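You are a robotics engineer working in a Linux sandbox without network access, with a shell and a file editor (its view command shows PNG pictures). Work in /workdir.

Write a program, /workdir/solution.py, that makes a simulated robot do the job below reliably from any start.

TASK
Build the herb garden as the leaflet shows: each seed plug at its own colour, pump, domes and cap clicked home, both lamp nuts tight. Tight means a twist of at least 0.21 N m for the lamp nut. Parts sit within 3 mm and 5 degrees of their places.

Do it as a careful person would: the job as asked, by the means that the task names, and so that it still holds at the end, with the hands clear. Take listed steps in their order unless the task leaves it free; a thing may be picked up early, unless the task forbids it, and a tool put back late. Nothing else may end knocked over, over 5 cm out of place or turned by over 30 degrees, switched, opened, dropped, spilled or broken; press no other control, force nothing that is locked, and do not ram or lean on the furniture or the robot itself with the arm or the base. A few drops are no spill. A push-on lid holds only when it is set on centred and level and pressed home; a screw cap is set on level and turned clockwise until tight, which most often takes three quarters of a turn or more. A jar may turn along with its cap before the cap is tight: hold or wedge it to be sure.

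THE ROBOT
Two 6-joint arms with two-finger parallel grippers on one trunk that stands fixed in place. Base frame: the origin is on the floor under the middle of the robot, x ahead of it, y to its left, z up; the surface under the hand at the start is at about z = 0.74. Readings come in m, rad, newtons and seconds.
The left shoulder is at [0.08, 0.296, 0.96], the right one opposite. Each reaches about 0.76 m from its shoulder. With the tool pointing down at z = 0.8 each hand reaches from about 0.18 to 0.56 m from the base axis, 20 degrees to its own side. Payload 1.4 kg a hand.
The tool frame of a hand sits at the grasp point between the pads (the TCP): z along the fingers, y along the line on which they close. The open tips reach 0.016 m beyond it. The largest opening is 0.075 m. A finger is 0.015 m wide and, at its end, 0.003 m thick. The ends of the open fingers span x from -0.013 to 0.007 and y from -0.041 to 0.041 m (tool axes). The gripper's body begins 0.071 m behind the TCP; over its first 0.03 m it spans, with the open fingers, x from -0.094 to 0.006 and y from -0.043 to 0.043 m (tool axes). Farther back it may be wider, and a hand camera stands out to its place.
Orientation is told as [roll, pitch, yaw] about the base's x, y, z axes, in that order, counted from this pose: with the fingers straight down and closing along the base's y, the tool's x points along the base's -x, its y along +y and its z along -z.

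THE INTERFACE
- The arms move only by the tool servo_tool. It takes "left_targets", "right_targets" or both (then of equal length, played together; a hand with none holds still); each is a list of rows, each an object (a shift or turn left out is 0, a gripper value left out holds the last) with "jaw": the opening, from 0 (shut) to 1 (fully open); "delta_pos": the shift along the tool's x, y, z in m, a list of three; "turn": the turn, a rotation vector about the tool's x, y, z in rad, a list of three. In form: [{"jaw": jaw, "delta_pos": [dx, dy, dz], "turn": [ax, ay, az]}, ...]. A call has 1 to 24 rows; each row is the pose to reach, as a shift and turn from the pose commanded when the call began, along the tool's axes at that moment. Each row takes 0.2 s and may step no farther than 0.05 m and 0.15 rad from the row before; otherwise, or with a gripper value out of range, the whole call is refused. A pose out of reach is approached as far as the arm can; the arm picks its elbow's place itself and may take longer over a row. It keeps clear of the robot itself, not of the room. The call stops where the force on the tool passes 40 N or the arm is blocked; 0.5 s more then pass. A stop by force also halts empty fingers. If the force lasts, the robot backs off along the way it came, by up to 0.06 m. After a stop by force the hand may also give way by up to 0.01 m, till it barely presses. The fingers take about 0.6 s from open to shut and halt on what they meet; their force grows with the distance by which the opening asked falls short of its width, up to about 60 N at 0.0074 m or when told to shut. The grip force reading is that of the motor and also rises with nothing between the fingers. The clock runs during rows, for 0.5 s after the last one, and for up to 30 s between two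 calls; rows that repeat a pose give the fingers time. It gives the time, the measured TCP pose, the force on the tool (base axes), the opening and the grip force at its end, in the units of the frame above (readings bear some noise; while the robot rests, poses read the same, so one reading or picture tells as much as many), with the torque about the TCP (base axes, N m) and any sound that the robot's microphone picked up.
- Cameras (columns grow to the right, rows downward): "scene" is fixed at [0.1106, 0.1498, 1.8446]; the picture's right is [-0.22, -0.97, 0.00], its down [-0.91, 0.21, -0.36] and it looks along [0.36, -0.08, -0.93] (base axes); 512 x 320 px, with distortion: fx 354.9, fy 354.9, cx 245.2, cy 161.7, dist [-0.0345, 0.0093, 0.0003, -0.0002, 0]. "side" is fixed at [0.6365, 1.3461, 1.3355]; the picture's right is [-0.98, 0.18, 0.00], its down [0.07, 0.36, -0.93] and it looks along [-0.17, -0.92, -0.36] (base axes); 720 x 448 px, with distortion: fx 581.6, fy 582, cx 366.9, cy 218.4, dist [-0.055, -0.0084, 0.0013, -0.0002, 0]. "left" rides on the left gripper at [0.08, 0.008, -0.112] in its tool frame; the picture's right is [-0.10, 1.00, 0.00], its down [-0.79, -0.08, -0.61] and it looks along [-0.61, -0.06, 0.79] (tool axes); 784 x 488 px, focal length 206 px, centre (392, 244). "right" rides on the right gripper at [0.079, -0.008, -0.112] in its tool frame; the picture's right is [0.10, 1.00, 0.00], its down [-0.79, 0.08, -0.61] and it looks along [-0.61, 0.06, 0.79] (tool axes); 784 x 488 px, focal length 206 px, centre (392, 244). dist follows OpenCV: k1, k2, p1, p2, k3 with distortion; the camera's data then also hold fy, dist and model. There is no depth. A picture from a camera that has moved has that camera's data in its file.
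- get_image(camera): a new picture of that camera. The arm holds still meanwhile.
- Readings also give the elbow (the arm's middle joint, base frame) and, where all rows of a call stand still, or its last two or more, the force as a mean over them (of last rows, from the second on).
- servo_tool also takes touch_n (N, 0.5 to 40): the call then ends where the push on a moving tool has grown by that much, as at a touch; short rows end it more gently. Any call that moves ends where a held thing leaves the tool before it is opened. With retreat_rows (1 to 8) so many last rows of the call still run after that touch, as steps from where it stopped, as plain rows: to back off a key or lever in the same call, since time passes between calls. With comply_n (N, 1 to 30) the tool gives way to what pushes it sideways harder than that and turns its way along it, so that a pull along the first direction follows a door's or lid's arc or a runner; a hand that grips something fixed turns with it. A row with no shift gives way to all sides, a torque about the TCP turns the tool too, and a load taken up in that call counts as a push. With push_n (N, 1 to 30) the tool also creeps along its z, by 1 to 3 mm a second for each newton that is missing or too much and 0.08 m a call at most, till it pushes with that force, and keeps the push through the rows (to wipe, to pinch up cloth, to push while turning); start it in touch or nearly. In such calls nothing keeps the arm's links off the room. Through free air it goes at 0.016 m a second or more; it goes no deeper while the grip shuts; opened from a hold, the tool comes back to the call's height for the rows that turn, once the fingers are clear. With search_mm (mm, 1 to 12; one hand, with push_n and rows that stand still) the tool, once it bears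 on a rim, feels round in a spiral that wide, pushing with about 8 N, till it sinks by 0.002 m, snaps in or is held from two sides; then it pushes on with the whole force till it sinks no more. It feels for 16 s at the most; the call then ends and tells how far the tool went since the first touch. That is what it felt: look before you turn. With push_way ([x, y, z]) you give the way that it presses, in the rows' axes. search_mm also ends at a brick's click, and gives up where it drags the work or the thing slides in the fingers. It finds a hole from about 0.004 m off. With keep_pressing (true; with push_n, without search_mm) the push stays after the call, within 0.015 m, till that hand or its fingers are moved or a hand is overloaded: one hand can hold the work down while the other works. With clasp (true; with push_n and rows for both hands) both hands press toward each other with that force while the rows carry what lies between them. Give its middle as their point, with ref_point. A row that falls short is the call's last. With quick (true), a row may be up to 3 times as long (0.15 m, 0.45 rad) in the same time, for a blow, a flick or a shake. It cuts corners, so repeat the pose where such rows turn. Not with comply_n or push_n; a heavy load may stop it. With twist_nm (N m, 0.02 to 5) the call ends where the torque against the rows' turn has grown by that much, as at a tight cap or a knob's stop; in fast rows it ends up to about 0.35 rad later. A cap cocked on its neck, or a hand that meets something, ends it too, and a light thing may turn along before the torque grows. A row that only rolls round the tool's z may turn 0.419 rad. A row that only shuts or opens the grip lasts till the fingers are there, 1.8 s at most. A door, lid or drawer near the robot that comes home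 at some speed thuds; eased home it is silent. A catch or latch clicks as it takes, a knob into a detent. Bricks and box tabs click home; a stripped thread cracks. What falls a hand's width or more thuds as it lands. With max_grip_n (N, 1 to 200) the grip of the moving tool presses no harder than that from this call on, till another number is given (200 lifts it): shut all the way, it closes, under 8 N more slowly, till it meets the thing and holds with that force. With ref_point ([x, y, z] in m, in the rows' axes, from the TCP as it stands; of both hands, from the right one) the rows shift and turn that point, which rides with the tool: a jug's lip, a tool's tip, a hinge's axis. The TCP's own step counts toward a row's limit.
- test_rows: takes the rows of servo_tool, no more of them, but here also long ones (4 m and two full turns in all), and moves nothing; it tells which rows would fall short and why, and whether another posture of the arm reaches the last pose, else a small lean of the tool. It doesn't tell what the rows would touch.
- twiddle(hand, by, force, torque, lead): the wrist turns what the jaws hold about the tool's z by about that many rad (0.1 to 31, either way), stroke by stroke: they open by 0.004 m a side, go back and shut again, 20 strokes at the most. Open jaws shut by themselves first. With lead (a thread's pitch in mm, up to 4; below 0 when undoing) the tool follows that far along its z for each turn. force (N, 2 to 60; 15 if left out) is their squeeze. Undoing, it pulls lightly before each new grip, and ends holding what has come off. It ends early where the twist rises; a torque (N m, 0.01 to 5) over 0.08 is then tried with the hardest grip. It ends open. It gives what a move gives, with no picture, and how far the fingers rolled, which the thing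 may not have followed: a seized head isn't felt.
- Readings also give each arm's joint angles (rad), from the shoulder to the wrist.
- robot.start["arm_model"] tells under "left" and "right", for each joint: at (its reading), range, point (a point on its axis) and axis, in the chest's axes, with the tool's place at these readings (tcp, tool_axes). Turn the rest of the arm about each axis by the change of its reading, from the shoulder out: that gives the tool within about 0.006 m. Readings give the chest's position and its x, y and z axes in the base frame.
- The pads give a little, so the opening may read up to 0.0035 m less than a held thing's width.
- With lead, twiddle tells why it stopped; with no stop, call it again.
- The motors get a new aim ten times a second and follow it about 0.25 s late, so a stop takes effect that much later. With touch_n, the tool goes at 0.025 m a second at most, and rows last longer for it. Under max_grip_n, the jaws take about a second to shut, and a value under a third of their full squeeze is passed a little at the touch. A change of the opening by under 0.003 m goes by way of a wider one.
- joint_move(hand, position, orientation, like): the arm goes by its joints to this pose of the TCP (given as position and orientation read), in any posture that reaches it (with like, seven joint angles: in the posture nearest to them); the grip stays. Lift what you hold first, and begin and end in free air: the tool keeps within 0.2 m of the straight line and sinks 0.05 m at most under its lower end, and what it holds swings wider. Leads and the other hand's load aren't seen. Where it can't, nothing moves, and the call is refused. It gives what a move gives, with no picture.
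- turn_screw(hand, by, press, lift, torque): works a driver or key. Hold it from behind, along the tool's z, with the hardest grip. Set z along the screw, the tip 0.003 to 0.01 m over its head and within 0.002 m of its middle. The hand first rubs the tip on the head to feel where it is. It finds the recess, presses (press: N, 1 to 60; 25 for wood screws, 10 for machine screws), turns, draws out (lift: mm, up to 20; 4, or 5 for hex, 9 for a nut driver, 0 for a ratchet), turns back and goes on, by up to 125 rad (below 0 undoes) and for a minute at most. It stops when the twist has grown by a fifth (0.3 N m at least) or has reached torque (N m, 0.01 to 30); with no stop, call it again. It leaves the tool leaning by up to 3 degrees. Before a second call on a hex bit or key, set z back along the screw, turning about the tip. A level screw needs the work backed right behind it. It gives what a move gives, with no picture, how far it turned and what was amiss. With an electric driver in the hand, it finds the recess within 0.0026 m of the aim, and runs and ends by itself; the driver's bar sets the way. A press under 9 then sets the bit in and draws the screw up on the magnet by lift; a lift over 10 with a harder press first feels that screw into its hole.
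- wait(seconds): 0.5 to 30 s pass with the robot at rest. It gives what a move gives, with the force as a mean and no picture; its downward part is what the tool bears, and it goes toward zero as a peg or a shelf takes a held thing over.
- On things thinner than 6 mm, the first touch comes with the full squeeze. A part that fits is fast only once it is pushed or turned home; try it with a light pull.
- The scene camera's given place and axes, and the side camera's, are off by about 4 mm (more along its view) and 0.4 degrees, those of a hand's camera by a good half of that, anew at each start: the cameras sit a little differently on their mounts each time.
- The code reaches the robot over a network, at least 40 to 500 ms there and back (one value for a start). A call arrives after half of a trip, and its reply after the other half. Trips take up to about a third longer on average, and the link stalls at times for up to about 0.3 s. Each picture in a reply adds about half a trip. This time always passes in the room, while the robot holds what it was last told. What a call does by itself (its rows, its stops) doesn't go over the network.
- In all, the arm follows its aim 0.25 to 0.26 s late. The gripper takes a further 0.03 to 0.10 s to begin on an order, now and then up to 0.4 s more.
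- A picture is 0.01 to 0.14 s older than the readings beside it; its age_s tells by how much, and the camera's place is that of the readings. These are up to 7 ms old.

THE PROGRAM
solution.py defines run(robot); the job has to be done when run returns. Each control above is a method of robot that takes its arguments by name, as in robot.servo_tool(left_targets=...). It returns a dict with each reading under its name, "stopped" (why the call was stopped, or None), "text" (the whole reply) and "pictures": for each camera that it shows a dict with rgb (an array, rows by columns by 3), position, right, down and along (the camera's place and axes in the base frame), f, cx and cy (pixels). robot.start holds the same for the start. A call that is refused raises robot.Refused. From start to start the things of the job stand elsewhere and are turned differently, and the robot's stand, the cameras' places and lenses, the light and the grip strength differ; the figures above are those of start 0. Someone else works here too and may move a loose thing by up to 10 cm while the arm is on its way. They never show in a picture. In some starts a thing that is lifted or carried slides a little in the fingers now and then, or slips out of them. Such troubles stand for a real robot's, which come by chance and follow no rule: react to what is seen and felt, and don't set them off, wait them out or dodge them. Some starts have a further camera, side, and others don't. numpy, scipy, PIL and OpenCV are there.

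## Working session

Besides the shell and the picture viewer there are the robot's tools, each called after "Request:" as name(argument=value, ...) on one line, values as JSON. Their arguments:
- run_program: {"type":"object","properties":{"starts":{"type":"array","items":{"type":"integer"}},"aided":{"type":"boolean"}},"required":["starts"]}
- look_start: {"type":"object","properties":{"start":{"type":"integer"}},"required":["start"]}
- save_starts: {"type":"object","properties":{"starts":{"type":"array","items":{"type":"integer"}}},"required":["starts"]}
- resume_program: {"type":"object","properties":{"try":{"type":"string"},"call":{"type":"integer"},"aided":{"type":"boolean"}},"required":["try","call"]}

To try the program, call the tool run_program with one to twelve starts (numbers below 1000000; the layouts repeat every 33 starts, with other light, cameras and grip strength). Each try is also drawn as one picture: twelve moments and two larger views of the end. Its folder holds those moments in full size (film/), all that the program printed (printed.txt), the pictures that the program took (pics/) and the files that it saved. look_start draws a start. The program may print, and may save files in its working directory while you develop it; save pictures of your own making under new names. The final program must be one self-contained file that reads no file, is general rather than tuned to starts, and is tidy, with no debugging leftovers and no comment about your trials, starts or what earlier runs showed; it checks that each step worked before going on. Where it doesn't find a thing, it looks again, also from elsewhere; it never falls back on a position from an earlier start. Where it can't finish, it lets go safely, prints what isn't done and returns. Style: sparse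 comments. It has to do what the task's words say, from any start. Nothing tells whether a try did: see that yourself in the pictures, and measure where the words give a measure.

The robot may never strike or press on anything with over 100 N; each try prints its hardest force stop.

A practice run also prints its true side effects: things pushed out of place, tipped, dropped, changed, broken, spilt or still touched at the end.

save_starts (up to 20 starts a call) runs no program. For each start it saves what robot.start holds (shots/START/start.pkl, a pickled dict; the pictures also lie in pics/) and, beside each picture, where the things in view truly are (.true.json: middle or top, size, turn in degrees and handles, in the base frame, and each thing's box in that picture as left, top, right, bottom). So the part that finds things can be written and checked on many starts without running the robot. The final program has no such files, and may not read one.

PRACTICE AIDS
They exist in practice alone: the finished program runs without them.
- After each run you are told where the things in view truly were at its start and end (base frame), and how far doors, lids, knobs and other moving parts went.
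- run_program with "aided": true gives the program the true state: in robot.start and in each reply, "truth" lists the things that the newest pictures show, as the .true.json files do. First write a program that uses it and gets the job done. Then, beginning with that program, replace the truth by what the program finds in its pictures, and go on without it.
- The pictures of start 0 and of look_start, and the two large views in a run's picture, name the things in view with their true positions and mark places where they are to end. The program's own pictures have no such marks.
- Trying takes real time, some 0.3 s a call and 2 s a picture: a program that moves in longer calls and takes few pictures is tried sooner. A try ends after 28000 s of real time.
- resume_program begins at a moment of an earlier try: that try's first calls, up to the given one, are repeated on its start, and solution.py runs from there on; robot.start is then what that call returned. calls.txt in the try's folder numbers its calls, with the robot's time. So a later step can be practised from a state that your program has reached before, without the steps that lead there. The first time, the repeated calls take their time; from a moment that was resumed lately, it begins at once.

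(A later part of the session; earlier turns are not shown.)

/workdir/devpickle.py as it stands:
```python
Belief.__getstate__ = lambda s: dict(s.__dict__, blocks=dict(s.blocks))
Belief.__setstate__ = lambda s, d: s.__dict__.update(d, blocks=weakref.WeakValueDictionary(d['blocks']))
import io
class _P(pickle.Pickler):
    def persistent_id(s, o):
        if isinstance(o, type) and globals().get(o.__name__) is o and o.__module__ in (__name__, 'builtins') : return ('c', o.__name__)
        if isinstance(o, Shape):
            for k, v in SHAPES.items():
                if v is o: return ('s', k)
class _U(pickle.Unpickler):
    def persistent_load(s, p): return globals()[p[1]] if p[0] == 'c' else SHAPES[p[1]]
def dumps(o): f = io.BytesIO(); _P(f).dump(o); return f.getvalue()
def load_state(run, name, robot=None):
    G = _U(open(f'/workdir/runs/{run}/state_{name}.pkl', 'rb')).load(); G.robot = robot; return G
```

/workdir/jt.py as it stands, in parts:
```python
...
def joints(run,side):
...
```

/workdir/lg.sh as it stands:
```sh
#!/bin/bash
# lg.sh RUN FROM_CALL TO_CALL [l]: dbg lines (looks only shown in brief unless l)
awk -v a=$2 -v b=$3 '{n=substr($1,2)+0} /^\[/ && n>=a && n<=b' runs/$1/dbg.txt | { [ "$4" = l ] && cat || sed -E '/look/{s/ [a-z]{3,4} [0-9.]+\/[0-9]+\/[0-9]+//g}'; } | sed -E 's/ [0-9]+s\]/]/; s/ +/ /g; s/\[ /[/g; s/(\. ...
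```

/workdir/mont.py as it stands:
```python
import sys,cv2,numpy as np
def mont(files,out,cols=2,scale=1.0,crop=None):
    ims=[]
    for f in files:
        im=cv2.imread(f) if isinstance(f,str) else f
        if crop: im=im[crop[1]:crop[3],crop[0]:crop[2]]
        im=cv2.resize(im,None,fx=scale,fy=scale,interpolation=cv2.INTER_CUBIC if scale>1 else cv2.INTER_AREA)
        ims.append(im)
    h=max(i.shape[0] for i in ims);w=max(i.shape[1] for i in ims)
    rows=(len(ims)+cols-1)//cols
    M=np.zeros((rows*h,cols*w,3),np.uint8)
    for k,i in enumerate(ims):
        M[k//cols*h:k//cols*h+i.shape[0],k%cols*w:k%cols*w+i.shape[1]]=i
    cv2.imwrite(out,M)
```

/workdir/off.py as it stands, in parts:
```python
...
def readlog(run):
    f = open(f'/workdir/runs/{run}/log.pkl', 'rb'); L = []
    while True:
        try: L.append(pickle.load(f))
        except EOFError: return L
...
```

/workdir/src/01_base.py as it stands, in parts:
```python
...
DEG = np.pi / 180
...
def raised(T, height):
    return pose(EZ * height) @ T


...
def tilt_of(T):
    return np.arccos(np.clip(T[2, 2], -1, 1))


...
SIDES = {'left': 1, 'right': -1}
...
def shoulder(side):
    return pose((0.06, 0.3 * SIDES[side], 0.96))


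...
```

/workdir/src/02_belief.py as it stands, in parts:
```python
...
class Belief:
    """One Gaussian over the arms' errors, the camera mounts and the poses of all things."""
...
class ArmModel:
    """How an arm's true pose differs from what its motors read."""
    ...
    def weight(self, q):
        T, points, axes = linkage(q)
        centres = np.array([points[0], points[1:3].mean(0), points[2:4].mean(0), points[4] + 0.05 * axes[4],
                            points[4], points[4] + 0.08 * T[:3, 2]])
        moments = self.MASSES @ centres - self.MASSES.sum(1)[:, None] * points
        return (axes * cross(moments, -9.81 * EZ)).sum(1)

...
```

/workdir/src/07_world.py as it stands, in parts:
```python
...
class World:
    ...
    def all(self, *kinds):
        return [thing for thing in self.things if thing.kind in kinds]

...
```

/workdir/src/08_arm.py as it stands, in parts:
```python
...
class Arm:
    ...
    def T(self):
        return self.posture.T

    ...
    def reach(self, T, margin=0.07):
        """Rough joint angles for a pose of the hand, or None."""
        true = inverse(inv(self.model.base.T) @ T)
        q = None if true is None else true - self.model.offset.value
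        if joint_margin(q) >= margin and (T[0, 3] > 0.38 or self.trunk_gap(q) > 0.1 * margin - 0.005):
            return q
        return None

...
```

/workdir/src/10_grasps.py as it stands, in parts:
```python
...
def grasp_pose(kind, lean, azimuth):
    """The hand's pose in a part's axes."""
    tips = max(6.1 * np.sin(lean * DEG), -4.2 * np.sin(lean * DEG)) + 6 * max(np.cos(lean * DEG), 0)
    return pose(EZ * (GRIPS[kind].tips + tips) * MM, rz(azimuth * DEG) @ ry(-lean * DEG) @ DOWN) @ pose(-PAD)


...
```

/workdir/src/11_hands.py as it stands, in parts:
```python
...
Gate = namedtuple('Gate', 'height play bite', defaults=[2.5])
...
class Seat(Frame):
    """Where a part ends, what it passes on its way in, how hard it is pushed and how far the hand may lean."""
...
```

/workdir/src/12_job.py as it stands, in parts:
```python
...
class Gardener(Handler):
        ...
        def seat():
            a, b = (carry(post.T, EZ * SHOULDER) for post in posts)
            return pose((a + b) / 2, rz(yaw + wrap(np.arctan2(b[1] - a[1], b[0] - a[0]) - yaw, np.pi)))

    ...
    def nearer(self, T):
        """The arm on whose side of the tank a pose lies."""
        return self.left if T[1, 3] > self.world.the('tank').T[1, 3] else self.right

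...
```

```bash
cd /workdir && for r in 026_start134 026_start144; do echo == $r; grep -n "SAVED" runs/$r/dbg.txt | tr '\n' ' '; echo; awk '/SAVED lamp bar/{f=1} f' runs/$r/dbg.txt | cut -c1-170 | head -60; done; ls runs/026_start134 | head -30
```

```text
== 026_start134
23:[23 24s] SAVED survey 91:[119 184s] SAVED cleared 102:[131 201s] SAVED tank within reach 153:[184 278s] SAVED post 1 189:[219 328s] SAVED post 2 227:[250 359s] SAVED lamp bar 
[250 359s] SAVED lamp bar
[272 388s] gone chive
[272 388s] gone pump
[272 388s] TOUR missing ['pump', 'chive']
[272 388s]   in seat [-628.646   -8.759 -232.692] [-3.155  1.213]
[272 388s] MISHAP nut 1 the place of the nut cannot be reached
[296 428s] TOUR missing ['pump', 'chive']
[296 428s]   in seat [-628.631   -8.757 -232.654] [-3.154  1.214]
[296 428s] MISHAP nut 1 the place of the nut cannot be reached
[320 468s] TOUR missing ['pump', 'chive']
[320 468s]   in seat [-628.658   -8.796 -232.629] [-3.152  1.223]
[320 468s] MISHAP nut 1 the place of the nut cannot be reached
[344 508s] TOUR missing ['pump', 'chive']
[344 508s]   in seat [-628.684   -8.772 -232.559] [-3.146  1.233]
[344 508s] MISHAP nut 1 the place of the nut cannot be reached
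[368 548s] TOUR missing ['pump', 'chive']
[368 548s]   in seat [-628.696   -8.754 -232.527] [-3.143  1.237]
[368 548s] MISHAP nut 1 the place of the nut cannot be reached
[392 587s] TOUR missing ['pump', 'chive']
[392 587s]   in seat [-628.696   -8.741 -232.51 ] [-3.141  1.239]
[392 587s] MISHAP nut 1 the place of the nut cannot be reached
[394 600s] Traceback (most recent call last):
  File "solution.py", line 2370, in run
    try: (globals().get('main') or _run)(_REC)
         ~~~~~~~~~~~~~~~~~~~~~~~~~~~~~~~^^^^^^
  File "solution.py", line 2395, in main
    G = Gardener(robot); G.build()
                         ~~~~~~~^^
  File "solution.py", line 2300, in build
    self.done[step.name] = getattr(self, step.action)(*map(self.done.get, step.anchors), *step.arguments)
                           ~~~~~~~~~~~~~~~~~~~~~~~~~~^^^^^^^^^^^^^^^^^^^^^^^^^^^^^^^^^^^^^^^^^^^^^^^^^^^^
  File "solution.py", line 2251, in fit
    raise Mishap(f'the place of the {kind} cannot be reached')
<run_path>.Mishap: the place of the nut cannot be reached

[394 600s] cpu 112.998660871
== 026_start144
23:[23 27s] SAVED survey 95:[125 208s] SAVED cleared 109:[138 229s] SAVED tank within reach 151:[183 305s] SAVED post 1 180:[213 352s] SAVED post 2 241:[293 458s] SAVED lamp bar 
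[293 458s] SAVED lamp bar
[315 490s] gone basil
[315 490s] gone pump
[315 490s] found pump [0.377 0.196 0.747] 0.34 0
[315 490s] TOUR missing ['basil']
[315 490s]   in seat [-250.034   83.174 -204.139] [0.226 0.081]
[315 490s] pick nut left lean 10 cost 1.8 [0.454 0.384 0.74 ]
[318 507s]     look l deck 0.93/226/1 cap 0.91/141/6 pump 0.00/0/0 bask 0.86/28/0 NUT 0.85/76/0
[319 509s]   approach [3.048 1.075 0.762]
[320 511s]   approach [ 1.62  -0.47   1.189]
[321 512s]   approach [-1.222  0.516  1.099]
[322 513s] gripped nut [-1.7000000000000002]
[324 515s]     look l deck 0.93/227/2 cap 0.90/141/4 pump 0.00/0/0 bask 0.97/7/0 NUT 0.92/52/0
[324 515s]   in hand [-0.781 -0.067  1.112  0.036 -1.586 -0.008]
[326 519s]     look l bar 0.75/324/3 deck 0.90/409/0 tank 0.94/156/2 pump 0.07/18/0 POST 0.84/36/0 NUT 0.83/48/0
[327 521s]   approach [ 0.997 -1.348  3.136]
[328 521s]     look l bar 0.78/275/1 deck 0.92/389/0 tank 0.92/164/2 pump 0.08/19/1 POST 0.95/33/0 NUT 0.91/45/0
[328 521s]   line up seen [ 0.985 -1.95 ] turn -0.00 tilt [-0.17   0.393] height 3.4
[329 523s]   line up  [2.158 0.45 ] turn 0.00 tilt [-0.613  0.075] height 3.6
[330 525s]   line up  [ 1.032 -0.868] turn -0.00 tilt [-0.266  0.17 ] height 3.5
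[331 527s]   line up  [0.181 0.374] turn -0.00 tilt [-0.314 -0.191] height 3.5
[332 527s]     look l bar 0.77/275/0 deck 0.91/386/0 tank 0.91/162/1 pump 0.07/19/0 POST 0.97/33/0 NUT 0.90/48/0
[332 527s]   line up seen [0.171 0.065] turn -0.00 tilt [-0.256 -0.306] height 3.3
[333 529s]   sunk 1.0
[334 530s]   sunk 1.0
[336 531s]     look l bar 0.78/268/3 deck 0.91/396/0 tank 0.91/165/2 pump 0.06/20/0 POST 0.97/33/0 NUT 0.89/48/0
[336 531s]   line up seen [-0.284  0.247] turn -0.00 tilt [-0.518  0.225] height 0.0
[337 533s]   sunk 1.3
[338 535s]   sunk 1.2
[340 536s]     look l bar 0.78/269/7 deck 0.90/388/0 tank 0.91/164/1 pump 0.06/18/0 POST 0.96/33/0 NUT 0.87/45/0
[340 536s]   line up seen [ 1.736 -0.905] turn -0.00 tilt [-0.482  0.128] height 1.7
[341 538s]   line up  [ 1.274 -1.855] turn -0.00 tilt [-0.625  0.053] height 1.6
[342 539s]   line up  [ 1.692 -1.123] turn -0.00 tilt [-0.59   0.063] height 1.7
[343 541s]   line up  [ 1.86 -0.76] turn -0.00 tilt [-0.465  0.103] height 1.8
[344 542s]   line up  [ 1.967 -1.368] turn -0.00 tilt [-0.515  0.158] height 1.5
[345 544s]   line up  [ 1.875 -1.703] turn -0.00 tilt [-0.622  0.068] height 1.7
[346 545s]   line up  [ 2.01  -1.506] turn -0.00 tilt [-0.488  0.138] height 1.8
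[347 546s]   line up  [ 1.881 -1.765] turn -0.00 tilt [-0.51  0.12] height 1.8
[348 548s]   line up  [ 2.034 -1.525] turn -0.00 tilt [-0.509  0.122] height 1.8
[349 550s]   line up  [ 1.962 -1.739] turn -0.00 tilt [-0.507  0.127] height 1.9
[350 551s]   line up  [ 2.03  -1.618] turn -0.00 tilt [-0.505  0.122] height 1.9
[351 552s]   line up  [ 1.538 -2.628] turn -0.00 tilt [-0.517  0.125] height 1.9
[352 554s]   line up  [ 1.886 -1.819] turn -0.00 tilt [-0.62   0.063] height 1.9
[353 555s]   line up  [ 1.707 -2.209] turn -0.00 tilt [-0.453  0.046] height 2.4
[354 557s]   line up  [ 1.827 -1.803] turn -0.00 tilt [-0.638 -0.02 ] height 1.3
[355 558s]   line up  [ 1.846 -1.763] turn -0.00 tilt [-0.645 -0.076] height 2.1
[356 560s]   line up  [ 1.88  -1.683] turn -0.00 tilt [-0.641 -0.016] height 1.3
[357 562s]   line up  [ 1.842 -1.863] turn -0.00 tilt [-0.641 -0.077] height 2.1
[358 563s]   line up  [ 1.624 -1.78 ] turn -0.00 tilt [-0.605 -0.051] height 1.1
[359 565s]   line up  [ 1.877 -1.734] turn -0.00 tilt [-0.642 -0.08 ] height 1.7
[360 566s]   line up  [ 1.665 -2.604] turn -0.00 tilt [-0.682 -0.044] height 1.4
[361 568s]   line up  [ 1.909 -2.15 ] turn -0.00 tilt [-0.675 -0.045] height 1.4
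[362 569s]   line up  [ 2.31  -1.483] turn -0.00 tilt [-0.674 -0.028] height 1.4
[363 570s]   line up  [ 2.651 -1.13 ] turn -0.00 tilt [-0.682  0.013] height -0.1
[364 572s]   line up  [ 2.021 -2.23 ] turn -0.00 tilt [-0.654 -0.082] height 0.5
[365 573s]   line up  [ 1.861 -2.636] turn -0.00 tilt [-0.657 -0.076] height 0.5
[366 575s]   line up  [ 2.206 -2.392] turn -0.00 tilt [-0.678 -0.038] height 0.3
[367 576s]   line up  [ 2.096 -2.612] turn -0.00 tilt [-0.675 -0.041] height 0.3
[368 578s]   line up  [ 2.132 -2.613] turn -0.00 tilt [-0.663 -0.03 ] height 0.3
[369 579s]   line up  [ 2.215 -2.579] turn -0.00 tilt [-0.613 -0.168] height 0.3
calls.txt
dbg.txt
film
film.png
log.pkl
pics
printed.txt
solution.py
state_cleared.pkl
state_lamp bar.pkl
state_post 1.pkl
state_post 2.pkl
state_survey.pkl
state_tank within reach.pkl
views.pkl
```

```bash
cd /workdir && cat off.py | head -60; cat exp/fake.py; cat build.py; cat exp/common.py | head -40
```

```text
"""offline helpers: loads src, replays logs"""
import glob, pickle, sys, time
for _f in sorted(glob.glob('/workdir/src/[0-9]*.py')): exec(compile(open(_f).read(), _f, 'exec'))
np.set_printoptions(precision=4, suppress=True, linewidth=170)
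from mont import mont
def dbg(*a): print(*a)
def readlog(run):
    f = open(f'/workdir/runs/{run}/log.pkl', 'rb'); L = []
    while True:
        try: L.append(pickle.load(f))
        except EOFError: return L
class Replay:
    class Refused(Exception): pass
    def __init__(s, run):
        s.L = readlog(run); s.start = s.L[0][2]; s.n = 0; s.run = run
        k = [i for i, e in enumerate(s.L) if e[0] == 'get_image']
        fs = sorted(glob.glob(f'/workdir/runs/{run}/pics/*.png'), key=lambda f: int(f.split('/')[-1].split('_')[0]))
        s.files = dict(zip(k, fs[-len(k):]))
    def __getattr__(s, name):
        def call(**kw):
            s.n += 1; nm, k, r = s.L[s.n]; assert nm == name, (s.n, nm, name)
            for v in r['pictures'].values(): v['rgb'] = cv2.imread(s.files[s.n])[..., ::-1]
            return r
        return call
def views_of(run, cls=None, count=999):
    """body and the views of a run, following the logged commands"""
    R = Replay(run); B = (cls or Body)(R); V = []
    while R.n + 1 < len(R.L) and len(V) < count:
        name, kw, r = R.L[R.n + 1]
        if name == 'get_image':
            if kw['camera'] in SIDES: V.append(B.picture(getattr(B, kw['camera']))); V[-1].others = {a: (a.posture, a.width) for a in B.arms}; V[-1].n = R.n
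            else: R.n += 1
            continue
        R.n += 1
        for a in B.arms:
            rows = kw.get(a.side + '_targets')
            if r['stopped']: a.aim = a.angles(r)
            elif rows: a.aim = inverse(forward(a.aim) @ small(np.r_[rows[-1]['delta_pos'], rows[-1]['turn']]))
            a.read(r)
    return B, V
def ortho(v, F, w, h, s=0.0002, grid=0.01, gamma=0.6):
    """picture on the xy plane of pose F (x right, y down)"""
    a, b = np.meshgrid(np.arange(-w / 2, w / 2, s), np.arange(-h / 2, h / 2, s))
    im = cv2.remap(v.rgb[..., ::-1], v.pixels(carry(inv(v.T) @ F, np.dstack([a, b, 0 * a]))).astype(np.float32), None, cv2.INTER_CUBIC)
    im = (255 * (im / 255.) ** gamma).astype(np.uint8)
    for x in np.arange(-30, 31) * grid:
        for y in np.arange(-30, 31) * grid: cv2.circle(im, (int((x + w / 2) / s), int((y + h / 2) / s)), 3 if x == y == 0 else 1, (0, 0, 255), -1)
    return im
def overlay(v, items, scale=3, crop=None, fingers=False, gamma=0.75, pad=12):
    """items: list of Posed; draws the visible edge samples; crop: index of the item to crop round"""
    scene = list(items) + v.robot(); pts = []
    for k, p in enumerate(scene[:len(items) + 2 * fingers]):
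        o = Outline(v, p.T, p.shape, scene[:k] + scene[k + 1:])
        if len(o.samples):
            st, pl = o.peaks(p.T, 3); pts += list(zip(o.project(p.T)[1], (st * np.exp(-(pl / 1.2) ** 2 / 2)).max(1), o.weight))
    x0, y0, x1, y1 = 0, 0, 784, 488
    if isinstance(crop, int):
        p = items[crop]; uv = v.pixels(carry(inv(v.T) @ p.T, np.vstack([s.body.corners for s in p.shape.solids])))
        c = (uv.min(0) + uv.max(0)) / 2; r = min(np.ptp(uv, axis=0).max() / 2 + pad, 300); x0, y0, x1, y1 = *(c - r), *(c + r); scale = scale / (2 * r) if scale > 50 else scale
    elif crop: x0, y0, x1, y1 = crop
"""dry run of the plans with a perfect robot and no pictures"""
import sys;sys.path[:0]=['/workdir','/workdir/exp']
import off
from off import *
from cache import surveyed
class Fake(Gardener):
    t=0
    def play(s,ways,width=None,**o):
        s.t+=0.9+0.2*max(map(len,ways.values()))
        for a,w in ways.items():
            a.q=a.aim=w[-1];a.posture=Posture(a.model,a.q,np.zeros(6),a.posture)
            if width is not None: a.width=width or s.want
        s.sounds+='snap';return True
    def gap_under(s,a,n): return 0
    def stroke(s,a,n,g,q): off.dbg('swing',len(g));super().stroke(a,n,g,q);return 1
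    def grasp(s,t,*h): s.want=h[0].width;super().grasp(t,*h)
    def look(s,arm,*things): s.t+=0.5;return [Match(t.T,1,100) for t in things]
    def survey(s): pass
    def let_go(s): raise
Arm.lead=lambda s,w:list(w);Arm.friction=lambda s,q,w:w*1e-9;Arm.pushing=lambda s,q,f,p:q
def fake(run):
    f=f'/workdir/cache/w{run}.pkl'
    if run>'026' and os.path.exists(f'/workdir/runs/{run}/state_survey.pkl'): G=load_state(run,'survey')
    else:
        if not os.path.exists(f):
            G,V,spots=surveyed(run);G.world=World(G.belief,V);G.world.survey(V,spots);open(f,'wb').write(dumps(G))
        G=off._U(open(f,'rb')).load()
    G.__class__=Fake;G.done={};G.world.changed=False;G.sounds=''
    for a in G.arms: a.drag=np.array([a.FRICTION]*2)
    return G
if __name__=='__main__':
  v='-v' in sys.argv
  for run in [a for a in sys.argv[1:] if a!='-v']:
    log=[];off.dbg=lambda *a:(log.append(a),v and print(*a));G=fake(run);t0=time.process_time()
    try: G.build()
    except Mishap as e:
        import traceback;print('MISHAP',e,[f'{f.name}:{f.lineno}' for f in traceback.extract_tb(e.__traceback__)][1:])
    print(run,'sim %.0f cpu %.0f'%(G.t,time.process_time()-t0),*[l[1][:2] for l in log if l[0]=='tank goal'],' '.join({'pick':lambda:f'{l[1]}:{l[2][0]}{l[4]}','set down':lambda:'v','swing':lambda:f's{l[1]}','end holds':lambda:str(l[1]),'tight route':lambda:'T%.0f'%(l[1]*1000)}.get(l[0])() for l in log if l[0] in('swing','end holds','pick','set down','tight route')))
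"""build.py [experiment.py | final]: concatenates src into solution.py"""
import glob, sys, re
def source(): return '\n\n'.join(open(f).read() for f in sorted(glob.glob('/workdir/src/[0-9]*.py')))
if __name__ == '__main__':
    s = source(); a = sys.argv[1:]
    if a == ['final']: s = ''.join(l for l in s.splitlines(True) if not re.match(r'\s*dbg\w*\(', l))
    else: s += open('/workdir/dev.py').read() + open('/workdir/devpickle.py').read() + ''.join(open(f).read() for f in a)
    compile(s, 'solution.py', 'exec'); open('/workdir/solution.py', 'w').write(s); print(s.count('\n'), 'lines')
def tool_(p, yaw, lean, roll=0): return pose(p, rz(yaw * DEG) @ ry(-lean * DEG) @ rx(roll * DEG) @ DOWN)
def goto_(B, a, T, hold=2, **k):
    q = a.solve(T)
    if q is None: print('no', T[:3, 3]); return
    return B.play({a: sweep(a.aim, q) + [q] * hold}, **k)
```

```bash
cd /workdir && cat > /tmp/t1.py <<'E'
import sys;sys.path[:0]=['/workdir','/workdir/exp']
from off import *
G=load_state('026_start134','lamp bar')
for t in G.world.things: print(t.kind,t.T[:3,3],round(tilt_of(t.T)/DEG,1),t.parent and t.parent.kind)
post=G.done['post 1'];seat=Seat(post,(0,0,165.4),[Gate(9.1,.9,1.5)],40);nut=G.world.all('nut')[0];arm=G.nearer(seat.T)
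print(arm.side,seat.T[:3,3],norm((seat.T[:3,3]-shoulder(arm.side)[:3,3])[:2]),arm.model.offset.value/DEG)
for lean in (0,10,20,30,40,50):
    print(lean,[(az,arm.reach(seat.T@grasp_pose('nut',lean,az)) is not None,arm.reach(raised(seat.T@grasp_pose('nut',lean,az),.03)) is not None) for az in range(0,360,15) if arm.reach(seat.T@grasp_pose('nut',lean,az),0) is not None])
E
timeout 100 python /tmp/t1.py; sed -n 1,170p src/01_base.py | grep -n "JOINT_\|def " 
```

```text
deck [0.5057 0.2639 0.7376] 0.4 None
bar [ 0.4231 -0.      0.9283] 0.1 tank
tank [0.424  0.0002 0.7388] 0.2 None
leaflet [ 0.7169 -0.0667  0.74  ] 0.0 None
rack [ 0.4583 -0.2736  0.7389] 0.4 None
holder [ 0.6007 -0.4745  0.7399] 0.0 stand
post [0.4223 0.1597 0.7728] 3.4 tank
post [ 0.4246 -0.1655  0.7793] 0.2 tank
dome [ 0.3647 -0.4298  0.74  ] 0.0 None
dome [ 0.404  -0.3484  0.7398] 0.0 None
dome [ 0.5119 -0.3965  0.74  ] 0.0 None
dome [ 0.6407 -0.3605  0.7398] 0.0 None
cap [0.3434 0.4714 0.7364] 2.5 None
nut [ 0.4554 -0.4705  0.74  ] 0.0 None
basket [0.6471 0.1269 0.7385] 1.0 None
basket [0.7771 0.3566 0.7374] 2.4 None
chive [ 0.2973 -0.1204  0.7546] 0.6 None
dill [ 0.6667 -0.2474  0.7396] 0.0 None
nut [ 0.2921 -0.4974  0.74  ] 0.0 None
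pump [0.296  0.1149 0.7529] 0.0 None
basil [ 0.4283 -0.2738  0.7442] 0.0 None
thyme [ 0.4722 -0.2283  0.7396] 0.1 None
basket [0.3258 0.3767 0.7373] 0.2 None
basket [0.4364 0.4468 0.7373] 1.3 None
left [0.4254 0.1689 0.9379] 0.3882132606288983 [ 0.0622  0.5652 -0.0441  0.9772  0.4737  2.1993]
0 [(0, True, True), (135, True, True), (150, True, True), (165, True, False), (180, True, False), (195, True, False), (210, True, False), (225, True, False), (240, True, False), (255, True, False), (270, True, False), (285, True, False), (300, True, False), (315, True, False), (330, True, False), (345, True, True)]
10 [(0, True, False), (135, False, False), (150, True, False), (165, True, True), (180, True, True), (195, True, True), (210, True, True), (225, True, True), (240, True, True), (255, True, True), (270, True, True), (285, True, True), (300, True, True), (315, True, True), (330, True, True), (345, True, False)]
20 [(150, True, False), (165, True, True), (180, True, True), (195, True, True), (210, True, True), (225, True, True), (240, True, True), (255, True, True), (270, True, True), (285, True, True), (300, True, True), (315, True, True), (330, True, True), (345, True, False)]
30 [(165, True, False), (180, True, True), (195, True, True), (210, True, True), (225, True, True), (240, True, True), (255, True, True), (270, True, True), (285, True, True), (300, True, True), (315, True, True), (330, True, True), (345, False, False)]
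40 [(165, True, False), (180, True, True), (195, True, True), (210, True, True), (225, True, True), (240, True, True), (255, True, True), (270, True, True), (285, True, True), (300, True, True), (315, True, True), (330, True, False)]
50 [(165, False, False), (180, True, True), (195, True, True), (210, True, True), (225, True, True), (240, True, True), (255, True, True), (270, True, True), (285, True, True), (300, True, True), (315, True, True), (330, True, False)]
29:def unit(v):
33:def cross(a, b):
37:def wrap(angle, period=2 * np.pi):
41:def rot(vector):
45:def rotvec(R):
51:def rx(angle):
55:def ry(angle):
59:def rz(angle):
63:def pose(position=(0, 0, 0), R=None):
71:def small(twist):
75:def difference(A, B):
81:def carry(T, points):
85:def raised(T, height):
89:def yaw_of(T):
93:def tilt_of(T):
97:def adjoint(T):
110:JOINT_LOW = np.array([-2.4, -1.45, 0.63, -1.51, -1.51, -2.03])
111:JOINT_HIGH = np.array([2.4, 2.0, 2.95, 1.51, 1.51, 2.03])
114:def shoulder(side):
118:def linkage(q):
129:def forward(q):
133:def levers(q, point=(0, 0, 0)):
139:def folded(x, z, pitch):
151:def inverse(T):
161:def lifted(q, height, inward=0):
166:    return np.clip([q[0], *middle, *q[4:]], JOINT_LOW, JOINT_HIGH)
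169:def joint_margin(q):
170:    return -1.0 if q is None else min((q - JOINT_LOW).min(), (JOINT_HIGH - q).min())
```

```bash
cd /workdir && cat jt.py; cat exp/lag.py | head -30; cat mis.sh; cat steps.py; sed -n 60,124p src/03_solids.py
```

```text
"""jt.py RUN SIDE FROM TO: per call, change of q and aim - q in mrad"""
from off import *
def joints(run,side):
    L=readlog(run);a=Arm.__new__(Arm);a.side,a.sign=side,SIDES[side];aim=q=a.angles(L[0][2]);out=[]
    for n,(name,kw,r) in enumerate(L):
        if name in('get_image','start'): continue
        rows=kw.get(side+'_targets');q0,q=q,a.angles(r)
        aims=[aim]+[inverse(forward(aim)@small(np.r_[w['delta_pos'],w['turn']])) for w in rows or []]
        aim=q if r['stopped'] else aims[-1]
        if 'aims' in r: aim=r['aims'][side]
        out.append((n,q0,q,np.array(aims),r))
    return out
if __name__=='__main__':
    np.set_printoptions(formatter={'float':lambda x:'%5.0f'%x})
    for n,q0,q,aims,r in joints(sys.argv[1],sys.argv[2]):
        if int(sys.argv[3])<=n<=int(sys.argv[4]): print(n,len(aims)-1,'dq',(q-q0)*1e3,'lag',(aims[-1]-q)*1e3,'F',np.array(r[sys.argv[2]+'_contact_force']))
import sys;sys.path[:0]=['/workdir']
from off import *
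def joints(run,side,aim0=None):
    L=readlog(run);a=Arm.__new__(Arm);a.side,a.sign=side,SIDES[side];aim=q=a.angles(L[0][2]);out=[]
    if aim0 is not None: aim=aim0
    for n,(name,kw,r) in enumerate(L):
        if name in('get_image','start'): continue
        rows=kw.get(side+'_targets');q0,q=q,a.angles(r)
        aims=[aim]+[inverse(forward(aim)@small(np.r_[w['delta_pos'],w['turn']])) for w in rows or []]
        aim=q if r['stopped'] else aims[-1]
        if rows: out.append((n,q0,q,np.array(aims),r[side+'_width']))
    return out
M=ArmModel(Belief(),'left')
G=load_state('019_start4','pump1')
sets={'4L':joints('021_start4','left',G.left.aim)[:]+joints('019_start4','left')[:60],'4R':joints('019_start4','right')[:60]}
for r in ('019_start3','019_start10','016_start3','016_start10'):
    for s in SIDES: sets.setdefault(r[9:]+s[0],[]).extend(joints(r,s))
for k,S in sets.items():
    print(k)
    for j in range(6):
        X,Y=[],[]
        for n,q0,q,aims,w in S:
            if 0.02<w<0.029: continue
            lag=aims[-1][j]-q[j];d=np.diff(aims[:,j]);d=d[np.abs(d)>1e-5]
            if not len(d): continue
            run=0
            for x in d[::-1]:
                if x*d[-1]<0: break
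                run+=x
            if abs(run)<0.045 or abs(lag)>0.05: continue
#!/bin/bash
# mis.sh RUNGLOB: mishaps, gone/found after the survey, stops
for r in runs/$1; do echo "== $r $(tail -1 $r/dbg.txt | cut -c1-30)"; awk '/SAVED survey/{f=1} f' $r/dbg.txt | grep -E "MISHAP|gone|found|>>.*(stop|heard|reach)" | grep -v "heard: snap" | sed -E 's/ [0-9]+s\]/]/; s/ +/ /g; s/(\.[0-9][0-9][0-9])[0-9]+/\1/g' | cut -c1-${3:-110} | head -${2:-14}; done
"""steps.py RUNGLOB: per step: seconds/trims/dips"""
import sys,glob,re
for r in sorted(glob.glob('/workdir/runs/'+sys.argv[1])):
    out=[];t0=0;tr=dp=pk=0
    for l in open(r+'/dbg.txt'):
        m=re.match(r'\[(\d+) (\d+)s\]',l)
        tr+='line up  ' in l;dp+='sunk' in l;pk+='] pick' in l
        if 'SAVED' in l and 'cleared' not in l:
            w=l.split('SAVED')[1].split();t=int(m[2]);n=w[0][:4] if w[0] not in('basil','thyme','dill','chive') else w[1][:2]
            out.append('%s %d'%(n+'T'*(w[-1]=='tight'),t-t0)+('/%d/%d'%(tr,dp))*(dp>0)+'*'*(pk-1));t0=t;tr=dp=pk=0
    print(r.split('start')[1],' '.join(out))
        dx, dy, dz = rays.T + 1e-15
        radius, growth = self.r[0] + self.flare * (z - self.z[0]), self.flare * dz
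        a, b = dx * dx + dy * dy - growth ** 2, x * dx + y * dy - radius * growth
        root = np.sqrt(np.maximum(b * b - a * (x * x + y * y - radius ** 2), 0))
        enter = np.where((a < 0) & (growth < 0), -9, (-b - root) / a)
        leave = np.where((a < 0) & (growth > 0), 9, (-b + root) / a)
        ends = (self.z[:, None] - z) / dz
        first, last, side = ends.min(0), ends.max(0), -self.flare / np.hypot(1, self.flare)
        return (np.maximum(enter, first), np.minimum(leave, last),
                np.where(first > enter, -np.sign(dz), side), np.where(last < leave, np.sign(dz), side))

    def distance(self, points, topless=False):
        x, y, z = (points - self.centre).T
        side = (np.hypot(x, y) - self.r[0] - self.flare * (z - self.z[0])) / np.hypot(1, self.flare)
        return np.maximum(side, self.z[0] - z if topless else np.maximum(self.z[0] - z, z - self.z[1]))


def box(length, width, low, high, x=0, y=0):
    return Polytope(list(itertools.product((x - length / 2, x + length / 2),
                                           (y - width / 2, y + width / 2), (low, high))))


Solid = namedtuple('Solid', 'colour body pockets', defaults=[()])


class Shape:
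    """Coloured convex solids with pockets cut into them."""

    def __init__(self, *solids, smooth=False):
        self.solids, self.smooth = solids, smooth
        self.pieces = list(dict.fromkeys(p for s in solids for p in (s.body, *s.pockets)))
        self.corners = np.vstack([s.body.corners for s in solids])
        self.low, self.high = self.corners.min(0), self.corners.max(0)
        self.centre = (self.low + self.high) / 2
        self.radius = norm(self.corners - self.centre, axis=1).max()
        self.levers = norm((self.high - self.centre) * (1 - np.eye(3)), axis=1)
        self.millimetre = MM / np.r_[1, 1, 1, self.levers]

    def points(self):
        """Points about 6 mm apart on its edges."""
        points = np.vstack([self.corners] + [s.body.edges(EX)[:, :3] for s in self.solids])
        return points[np.unique((points / (6 * MM)).round(), axis=0, return_index=True)[1]]

    def edges(self, eye):
        return np.vstack([piece.edges(eye) for piece in self.pieces])

    def cast(self, eye, rays):
        """Depth and shaded colour of what each ray meets."""
        depth, colour = np.full(len(rays), 9.0), np.zeros((len(rays), 3))
        spans = {piece: piece.span(eye, rays) for piece in self.pieces}
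        for solid in self.solids:
            t, end, up, _ = spans[solid.body]
            for pocket in solid.pockets:
                enter, leave, _, floor = spans[pocket]
                within = (enter < t + 1e-6) & (t < leave)
                t, up = np.where(within, leave, t), np.where(within, -floor, up)
            hit = (t > 0) & (t < end - 1e-6) & (t < depth)
            depth[hit] = t[hit]
            colour[hit] = np.outer(0.88 + 0.1 * up[hit], solid.colour)
        return depth, colour

    def distance(self, points):
        return np.min([np.max([s.body.distance(points)] + [-p.distance(points, True) for p in s.pockets], axis=0)
                       for s in self.solids], axis=0)
```

```bash
cd /workdir && cat > exp/lag2.py <<'E'
import sys;sys.path[:0]=['/workdir']
from jt import *
np.set_printoptions(formatter={'float':lambda x:'%3.0f'%x})
M=ArmModel(Belief(),'left')
def lags(run,side):
    out=[]
    for n,q0,q,aims,r in joints(run,side):
        if len(aims)<2 or r['stopped'] or any(a is None for a in aims): continue
        row=[]
        for j in range(6):
            d=np.diff(aims[:,j]);d=d[np.abs(d)>1e-5];run_=0
            for x in d[::-1]:
                if x*d[-1]<0: break
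                run_+=x
            row.append(run_)
        out.append((n,q,np.array(row),aims[-1]-q,q-q0,M.weight(q),r[side+'_width']))
    return out
if __name__=='__main__':
  for run in sorted(glob.glob('runs/'+sys.argv[1])):
    run=run[5:]
    for side in SIDES:
        try: L=lags(run,side)
        except Exception as e: print(run,e);continue
        R=np.array([l[2] for l in L]);G=np.array([l[3] for l in L]);D=np.array([l[4] for l in L]);s=''
        for j in range(6):
            for sg in (1,-1):
                k=(R[:,j]*sg>0.05)&(np.abs(D[:,j])>0.02)
                x=G[k,j]*sg*1e3
                s+='%3.0f~%-2.0f'%(np.median(x),1.48*np.median(np.abs(x-np.median(x)))) if len(x)>2 else '      '
            s+='|'
        print(run[9:],side[0],s)
E
timeout 300 python exp/lag2.py "026_*"
```

```text
134 l   8~2   6~2 | 18~5  22~4 | 11~3  17~8 | 15~6  14~5 |  9~2  14~4 | 11~3  14~3 |
134 r   4~3   7~2 | 17~6  21~5 | 11~5  17~6 | 15~4  15~7 | 16~1   7~3 | 12~3  11~2 |
141 l   5~8   6~6 | 21~11 18~13|  9~12 20~27| 17~18 14~6 |  9~28-24~7 | 11~2  12~6 |
141 r   8~3   7~1 | 17~5  20~5 | 12~7  14~6 | 12~4  11~5 | 11~3  10~1 | 11~1  11~3 |
142 l   5~1   6~0 | 18~2  22~4 | 14~3  19~10| 14~6  13~6 |  9~2  11~0 | 12~1  13~2 |
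142 r   7~2   6~1 | 15~2  25~5 | 16~3  15~8 | 11~5  13~5 | 13~2  12~1 | 13~2  13~2 |
144 l   6~2   6~3 | 18~6  20~4 | 11~6  19~7 | 17~5  12~6 | 14~1  12~2 | 11~3  10~2 |
144 r   5~2   5~2 | 16~5  21~5 | 11~7  12~6 | 13~5  16~4 | 13~2   8~2 | 11~3  12~4 |
152 l   5~1   5~2 | 16~6  22~4 | 14~3   9~7 | 10~5  16~4 | 11~3  11~1 | 10~1  10~3 |
152 r   6~1   6~2 | 18~5  23~6 | 12~5  12~6 |  9~5  14~7 | 10~1  10~1 | 11~2  12~1 |
165 l   5~3   6~2 | 21~5  24~4 | 13~4  18~6 | 13~3  16~4 | 14~2  14~1 | 13~3  11~1 |
165 r   6~1   7~2 | 20~5  20~5 | 12~6  15~5 | 11~4  14~7 | 11~3   8~3 | 12~1  11~3 |
173 l -12~9  19~7 | 31~21  8~14| 13~13 29~23|  3~7  13~11|  9~4  21~9 | -1~6  25~9 |
173 r   6~5   5~4 | 19~8  20~10| 14~9  11~12| 10~7  14~8 | 12~6  78~102| 10~3  11~5 |
178 l   7~3   6~3 | 18~6  23~5 | 14~5  13~8 | 10~4  13~4 | 12~5  12~3 |  9~4   9~3 |
178 r   6~2   5~2 | 18~3  20~7 | 15~5  16~4 | 12~3  16~7 | 13~2  13~3 |  9~4  11~2 |
182 l  10~3   8~2 | 22~5  21~9 | 14~10 12~8 | 10~7  15~5 |  5~4       |  9~6  11~1 |
182 r   4~3   5~2 | 21~4  23~8 | 14~9  22~10| 14~5  14~6 |        9~1 | 13~4  11~4 |
186 l   7~2   6~2 | 15~7  23~7 | 12~6  11~10| 11~4  16~6 | 12~4  14~2 | 11~3  11~2 |
186 r   8~2   6~3 | 19~5  23~6 | 13~6  16~6 | 13~5  16~8 | 13~2  15~2 | 12~3  13~3 |
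190 l   4~3   4~1 | 21~7  22~6 | 11~9  17~7 | 10~4  15~7 | 11~2  12~5 | 11~2   9~2 |
190 r   6~2   8~2 | 19~4  23~4 | 13~7  15~5 | 12~5  13~5 | 12~3  13~2 | 12~2  10~3 |
```

```bash
cd /workdir && grep -n ">>" runs/026_start173/dbg.txt | grep -v "heard: snap" | cut -c1-330 | head; grep -c . runs/026_start173/calls.txt; grep -n joint_move runs/026_start173/calls.txt | cut -c1-100 | head -5; cat > /tmp/t2.py <<'E'
import sys;sys.path[:0]=['/workdir','/workdir/exp']
from lag2 import *
F=np.array([6,20,14,13,12,11])
for side in SIDES:
  L=lags('026_start173',side)
  for i in range(0,len(L),12):
    P=L[i:i+12];R=np.array([l[2] for l in P]);G=np.array([l[3] for l in P])
    E=np.where(np.abs(R)>0.04,G*1e3-np.sign(R)*F,np.nan)
    print(side[0],P[0][0],np.nanmedian(E,0))
E
timeout 100 python /tmp/t2.py 2>/dev/null
```

```text
43:[44 88s]     >> stopped in row 8 (left hand): the held thing left the tool; the commanded pose is now the measured one
452:[583 968s]     >> right hand out of reach, approached as far as the arm can: row 4 (row 4: joint 4 at its end (1 is at the shoulder); short by 0.005 m and 0.0 rad)
632
584:584 969.2 s joint_move
l 3 [  1  -3  -1   4   1  -2]
l 45 [-15  23 -13 -11  -1 -15]
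l 71 [-16  11  -6  -3  -3 nan]
l 100 [-12  32 -31   4  -1 nan]
l 127 [-19  29 -23   5   0  -3]
l 143 [-14  25 -19   5  -5 -16]
l 180 [  1  20 -10   8  -8 -18]
l 195 [-23   7  -4  -3  -3   5]
l 208 [-12   5  -1 -25  -2 -15]
l 236 [ -4  19  -1 -27  -4 -48]
l 251 [-23  18  -3  -0  -0  -7]
l 352 [-16  28 -16 -12  -2 -13]
l 420 [-18   1   2  -2   1 -15]
l 444 [nan  -6   8  -7  -1 -12]
l 459 [nan  -6 nan  -0  -6 -15]
l 472 [nan nan nan  14 -14 -16]
l 484 [nan   5   6  32 -21 -20]
l 499 [-16  -2  24  -4  -3 -15]
l 512 [nan nan nan   4 -11 -15]
l 524 [nan   8 nan  25 -19 -21]
l 538 [-14  -8  12 -10  -4 -16]
l 552 [nan nan nan  -4  -7 -16]
l 564 [nan nan nan   5 -15 -17]
l 576 [-18  12 -16  15 -13 -19]
l 595 [-18  11  -8  -5  -4 -13]
l 625 [-16   1 -13  -1 nan -15]
r 3 [  1  -3  -2  -1   2   1]
r 33 [ -0  -4   5  -6   4   1]
r 68 [  1   1  -0  -0  -1   1]
r 111 [nan  -1   4  -1 nan nan]
r 134 [  0  -1   1  -0   1  -0]
r 162 [ -6  -3   2  -5   2  -0]
r 188 [ -1  -2   4  -2   1  -0]
r 227 [ -2  -5   6  -4  -1  -0]
r 277 [nan  -5  19 -10  -0 nan]
r 294 [nan  22 nan   1  -1 nan]
r 308 [nan  -9   7  -6   2 nan]
r 324 [ -2  10   2 -36 nan   4]
r 340 [ -3   0   4  -8  -2  -3]
r 358 [  0  -7   2   2   2   0]
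r 384 [nan  24  16  -2  -1 nan]
r 399 [nan 127  28  45  -6 nan]
r 412 [128 149 -120  82 -271 -26]
r 537 [122 125 -127  92 -275 -57]
r 608 [ 94 159 -99 119 -179 -16]
```

```bash
cd /workdir && timeout 100 python jt.py 026_start173 right 380 424 | cut -c1-130; ./lg.sh 026_start173 384 420 | cut -c1-150 | head -40; cat > /tmp/t3.py <<'E'
import sys;sys.path[:0]=['/workdir','/workdir/exp']
from off import *
L=readlog('026_start173')
for n in (44,583,584): print(L[n][2]['text'][:700]);print()
E
python /tmp/t3.py | grep -v "^left_\|^right_\|^chest"
```

```text
380 23 dq [ 1100  -131   -26   135  -183 -1054] lag [   -5     9    24   -20    -7    -6] F [   -0     0     1]
382 4 dq [   -5    -1    50   -60   -16   -12] lag [   -4   -34    26   -22   -12    -7] F [    5     5    -1]
383 4 dq [    3    36     2    -3     2     1] lag [   -1    15    -3     2    -0    -1] F [   -5    -4    -0]
384 8 dq [    4    44    93  -169    -2     2] lag [   -0    10    23   -23    -3     6] F [   -0     0     2]
386 5 dq [   -0    -2     1   -14    -5    -2] lag [   -0    -1    -1    -8   -11     3] F [   -2    -3    -1]
387 5 dq [   -1    -0     0    10     0     2] lag [    1    -2    -1     9     0    -1] F [   -1     0    -2]
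388 5 dq [   -0     0     0     5     9     0] lag [    1    -2    -1   -23    12    -1] F [   -3    -3    -1]
389 5 dq [   -0     0    -0   -10    -2    -0] lag [    1    -2    -1   -14   -13    -1] F [   -2    -1     0]
390 5 dq [    0    -0     0     2     2     0] lag [    1    -1    -1    11   -16    -1] F [   -0    -0    -1]
391 5 dq [    0    -0     0     0    -4    -2] lag [    1    -2    -1     1   -13     1] F [    2     1    -1]
393 5 dq [    1     0    -0    -0    -7    -0] lag [   -0    -2    -1     2   -11     1] F [    1    -0    -1]
395 4 dq [   -0    28    -0    -4     2     2] lag [    0    24    -2     4    -1    -2] F [   -2    -0     1]
396 6 dq [   -3   -10    37   -42     7     9] lag [    0    95    69    17    -2     5] F [    2     2    19]
397 3 dq [   -2    -9    -4     6     0    -0] lag [    1     4     2    -7     2    -1] F [   -3    -1    -0]
398 2 dq [    1    -0     0     0    -0     0] lag [   -2    -1    -0    -0     1     0] F [   -4    -2    -0]
399 5 dq [    0   -49   -57   118     0     2] lag [   -1   -33    -1     1     2     1] F [    1    -0    -3]
401 2 dq [  -14    58  -100    89    37    15] lag [   -6    17    -7    10    16    15] F [   -6    -3    -0]
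402 2 dq [    3    -0    -0     2    -2    -0] lag [   -0    -1     1    -2     1    -1] F [   -5    -4    -1]
403 9 dq [    0    17    34   -49    -2    -0] lag [   -1   112    55    -1   -11     2] F [   -2    -1    18]
404 3 dq [   -1    -5    -9     9     2    -0] lag [    2     3     9    -9    -0    -0] F [    1     1     4]
405 7 dq [    3    14     5    -2    -2     0] lag [   -3   147    82    -8   -19     3] F [   -2    -1    27]
406 4 dq [    0   -11    -9     5     2    -0] lag [    2    10     9    -5    -0    -0] F [   -4    -3     2]
407 7 dq [   -0    23     9    -7    -2     0] lag [   -3   179   105    -6   -27     3] F [    1     0    33]
408 4 dq [   -7  -178   -73    -8    25    -0] lag [    9   176    73     8   -23    -0] F [   -0    -0    -1]
409 5 dq [  -14  -227   -91    29    22     0] lag [   10   195    14    58   -22     2] F [    0     0    -2]
410 3 dq [  -23  -223    -0   -50    30    -1] lag [   20   222    -0    50   -28     1] F [    4     4     6]
411 3 dq [  -47  -260    61   -77    51   -11] lag [   44   258   -61    77   -49    11] F [    1     1     3]
412 7 dq [ -122  -194  -110    40   127   -29] lag [  116   305  -160   142  -122    30] F [   -3     1    -6]
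413 21 dq [-1188   117   395   618   171   900] lag [  238    80  -114    99  -347  -137] F [    0     0     2]
414 9 dq [  501    24  -116    31   -68   -38] lag [  204   179  -104    96  -283  -125] F [   -3    -0    -4]
417 13 dq [  769   231  -108   -70  -305  -988] lag [   44   241   -35    75   -78   -37] F [   -5    -4    -6]
420 17 dq [  121   295  -492  -183  -178  1279] lag [   22   260   -44    54   -51    10] F [   -2    -2    -2]
423 17 dq [ -636    29    26   136   631  -810] lag [   83   210   -73    95  -183   -16] F [   -5     0    -3]
[384] approach [-0.84 -2.36 -0.32]
[385] look r TANK 0.79/200/1 PUMP 0.87/43/1
[385] line up seen [1.39 -0.11] turn 0.24 tilt [-0.02 -0.41] height 7.4
[386] line up [-1.70 -1.46] turn 0.39 tilt [0.26 -1.15] height 7.6
[387] line up [-0.09 0.98] turn 0.32 tilt [-0.15 -0.71] height 7.5
[388] line up [1.77 1.03] turn 0.26 tilt [-0.05 -0.22] height 7.4
[389] line up [-0.27 -0.76] turn 0.26 tilt [0.32 -0.66] height 7.6
[390] line up [0.49 -0.67] turn 0.22 tilt [0.33 -0.50] height 7.7
[391] line up [0.08 -0.18] turn 0.39 tilt [0.19 -0.63] height 7.7
[392] look r TANK 0.79/198/2 PUMP 0.81/46/0
[392] line up seen [0.50 -0.90] turn 0.42 tilt [0.10 -0.47] height 7.3
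[393] line up [0.11 -0.39] turn 0.42 tilt [-0.20 -0.73 ] height 7.3
[394] look r TANK 0.79/196/2 PUMP 0.86/43/1
[394] line up seen [-0.36 0.16] turn 0.74 tilt [-0.45 -0.71] height 7.2
[395] sunk 4.3
[396] pressed 16 [1.35 -1.47 2.11 0.61 0.51 0.12] 
[397] down [0.90 -1.61 2.06]
[400] look r TANK 0.81/228/0 PUMP 0.82/59/18
[400] in seat [0.10 0.02 0.23] [1.02 4.92]
[401] approach [-0.64 -0.63 0.19]
[403] pressed 16 [1.01 -0.68 -0.67 0.26 -0.03 -0.01] 
[405] pressed 24 [4.00 -0.75 1.89 0.66 0.52 -0.26] 
[407] pressed 32 [6.18 -1.83 6.78 1.01 0.99 -0.32] 
[409] MISHAP in hand the pump did not click home
[410] MISHAP pump the pump did not click home
time_s: 88.2
left joints allow a turn about the tool's z of: [1.571, -2.618]

time_s: 968.3
right hand out of reach, approached as far as the arm can: row 

time_s: 969.2
```

```bash
cd /workdir && cat > /tmp/t3.py <<'E'
import sys;sys.path[:0]=['/workdir','/workdir/exp']
from off import *
L=readlog('026_start173')
for n in (405,407,408): 
    print(n,{k:v for k,v in L[n][1].items()});print([l for l in L[n][2]['text'].splitlines() if not l.startswith(('left_','chest'))]);print()
E
python /tmp/t3.py
```

```text
405 {'right_targets': [{'delta_pos': [0.0058116, -0.000813, 0.0099388], 'turn': [0.0020769, 0.0202751, -0.0078074]}, {'delta_pos': [0.0071062, -0.0001359, 0.0118779], 'turn': [-0.0017208, 0.0242881, -0.0111101]}, {'delta_pos': [0.0184153, -0.014219, 0.0276909], 'turn': [0.0545269, 0.060048, -0.0074592]}, {'delta_pos': [0.0310059, -0.0246221, 0.0431157], 'turn': [0.0931338, 0.0956063, -0.0127969]}, {'delta_pos': [0.0435658, -0.0351276, 0.0574264], 'turn': [0.1307396, 0.1300452, -0.0183205]}, {'delta_pos': [0.0564993, -0.046058, 0.0708251], 'turn': [0.1682953, 0.1644894, -0.0241599]}, {'delta_pos': [0.0564993, -0.046058, 0.0708251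], 'turn': [0.1682953, 0.1644894, -0.0241599]}]}
['time_s: 676.9', 'right_position: [0.4029, 0.0097, 0.7916]', 'right_orientation: [0.03, -0.169, -0.012]', 'right_contact_force: [-2.5, -1.4, 26.9]', 'right_wrist_torque: [-0.11, 0.05, 0.0]', 'right_width: 0.0162', 'right_gripper_force: 0.0', 'right_joint angles: [0.705, 0.885, 0.0, 1.295, 0.815, 1.66, 0.709]', 'right_elbow: [0.2289, -0.1544, 1.125]', "right joints allow a turn about the tool's z of: [1.222, -2.793]"]

407 {'right_targets': [{'delta_pos': [0.0012877, -0.0018844, 0.0075576], 'turn': [-0.0039783, 0.0108875, 0.0005076]}, {'delta_pos': [0.0014121, -0.0025649, 0.0096523], 'turn': [-0.0074848, 0.0140657, 0.0009921]}, {'delta_pos': [0.0195932, -0.0172781, 0.0307792], 'turn': [0.0604672, 0.0632203, -0.0049866]}, {'delta_pos': [0.0359485, -0.030768, 0.0507112], 'turn': [0.1105655, 0.1092484, -0.0120816]}, {'delta_pos': [0.0530092, -0.0450403, 0.0690482], 'turn': [0.1605805, 0.1552818, -0.0197398]}, {'delta_pos': [0.0706831, -0.0600229, 0.0857348], 'turn': [0.210496, 0.2013312, -0.02796]}, {'delta_pos': [0.0706831, -0.0600229, 0.0857348], 'turn': [0.210496, 0.2013312, -0.02796]}]}
['time_s: 680.5', 'right_position: [0.4015, 0.0084, 0.7863]', 'right_orientation: [0.021, -0.159, -0.01]', 'right_contact_force: [1.4, 0.5, 32.7]', 'right_wrist_torque: [-0.05, 0.03, 0.0]', 'right_width: 0.0162', 'right_gripper_force: 0.2', 'right_joint angles: [0.705, 0.897, 0.0, 1.295, 0.813, 1.66, 0.709]', 'right_elbow: [0.2315, -0.1508, 1.1243]', "right joints allow a turn about the tool's z of: [1.222, -2.793]"]

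408 {'right_targets': [{'delta_pos': [-0.0191291, 0.0145222, -0.0319706], 'turn': [-0.0677272, -0.0645898, 0.0099239]}, {'delta_pos': [-0.0362921, 0.0270989, -0.0664287], 'turn': [-0.1356723, -0.1290937, 0.0189203]}, {'delta_pos': [-0.0512901, 0.0375812, -0.1031233], 'turn': [-0.2038003, -0.1935348, 0.0269908]}, {'delta_pos': [-0.0512901, 0.0375812, -0.1031233], 'turn': [-0.2038003, -0.1935348, 0.0269908]}]}
['time_s: 682.5', 'right_position: [0.4364, 0.0391, 0.8897]', 'right_orientation: [0.22, -0.337, -0.061]', 'right_contact_force: [-0.5, -0.2, -1.4]', 'right_wrist_torque: [-0.03, -0.01, -0.02]', 'right_width: 0.0162', 'right_gripper_force: 0.1', 'right_joint angles: [0.698, 0.719, 0.0, 1.222, 0.805, 1.635, 0.709]', 'right_elbow: [0.2089, -0.1755, 1.1588]', "right joints allow a turn about the tool's z of: [1.222, -2.793]"]
```

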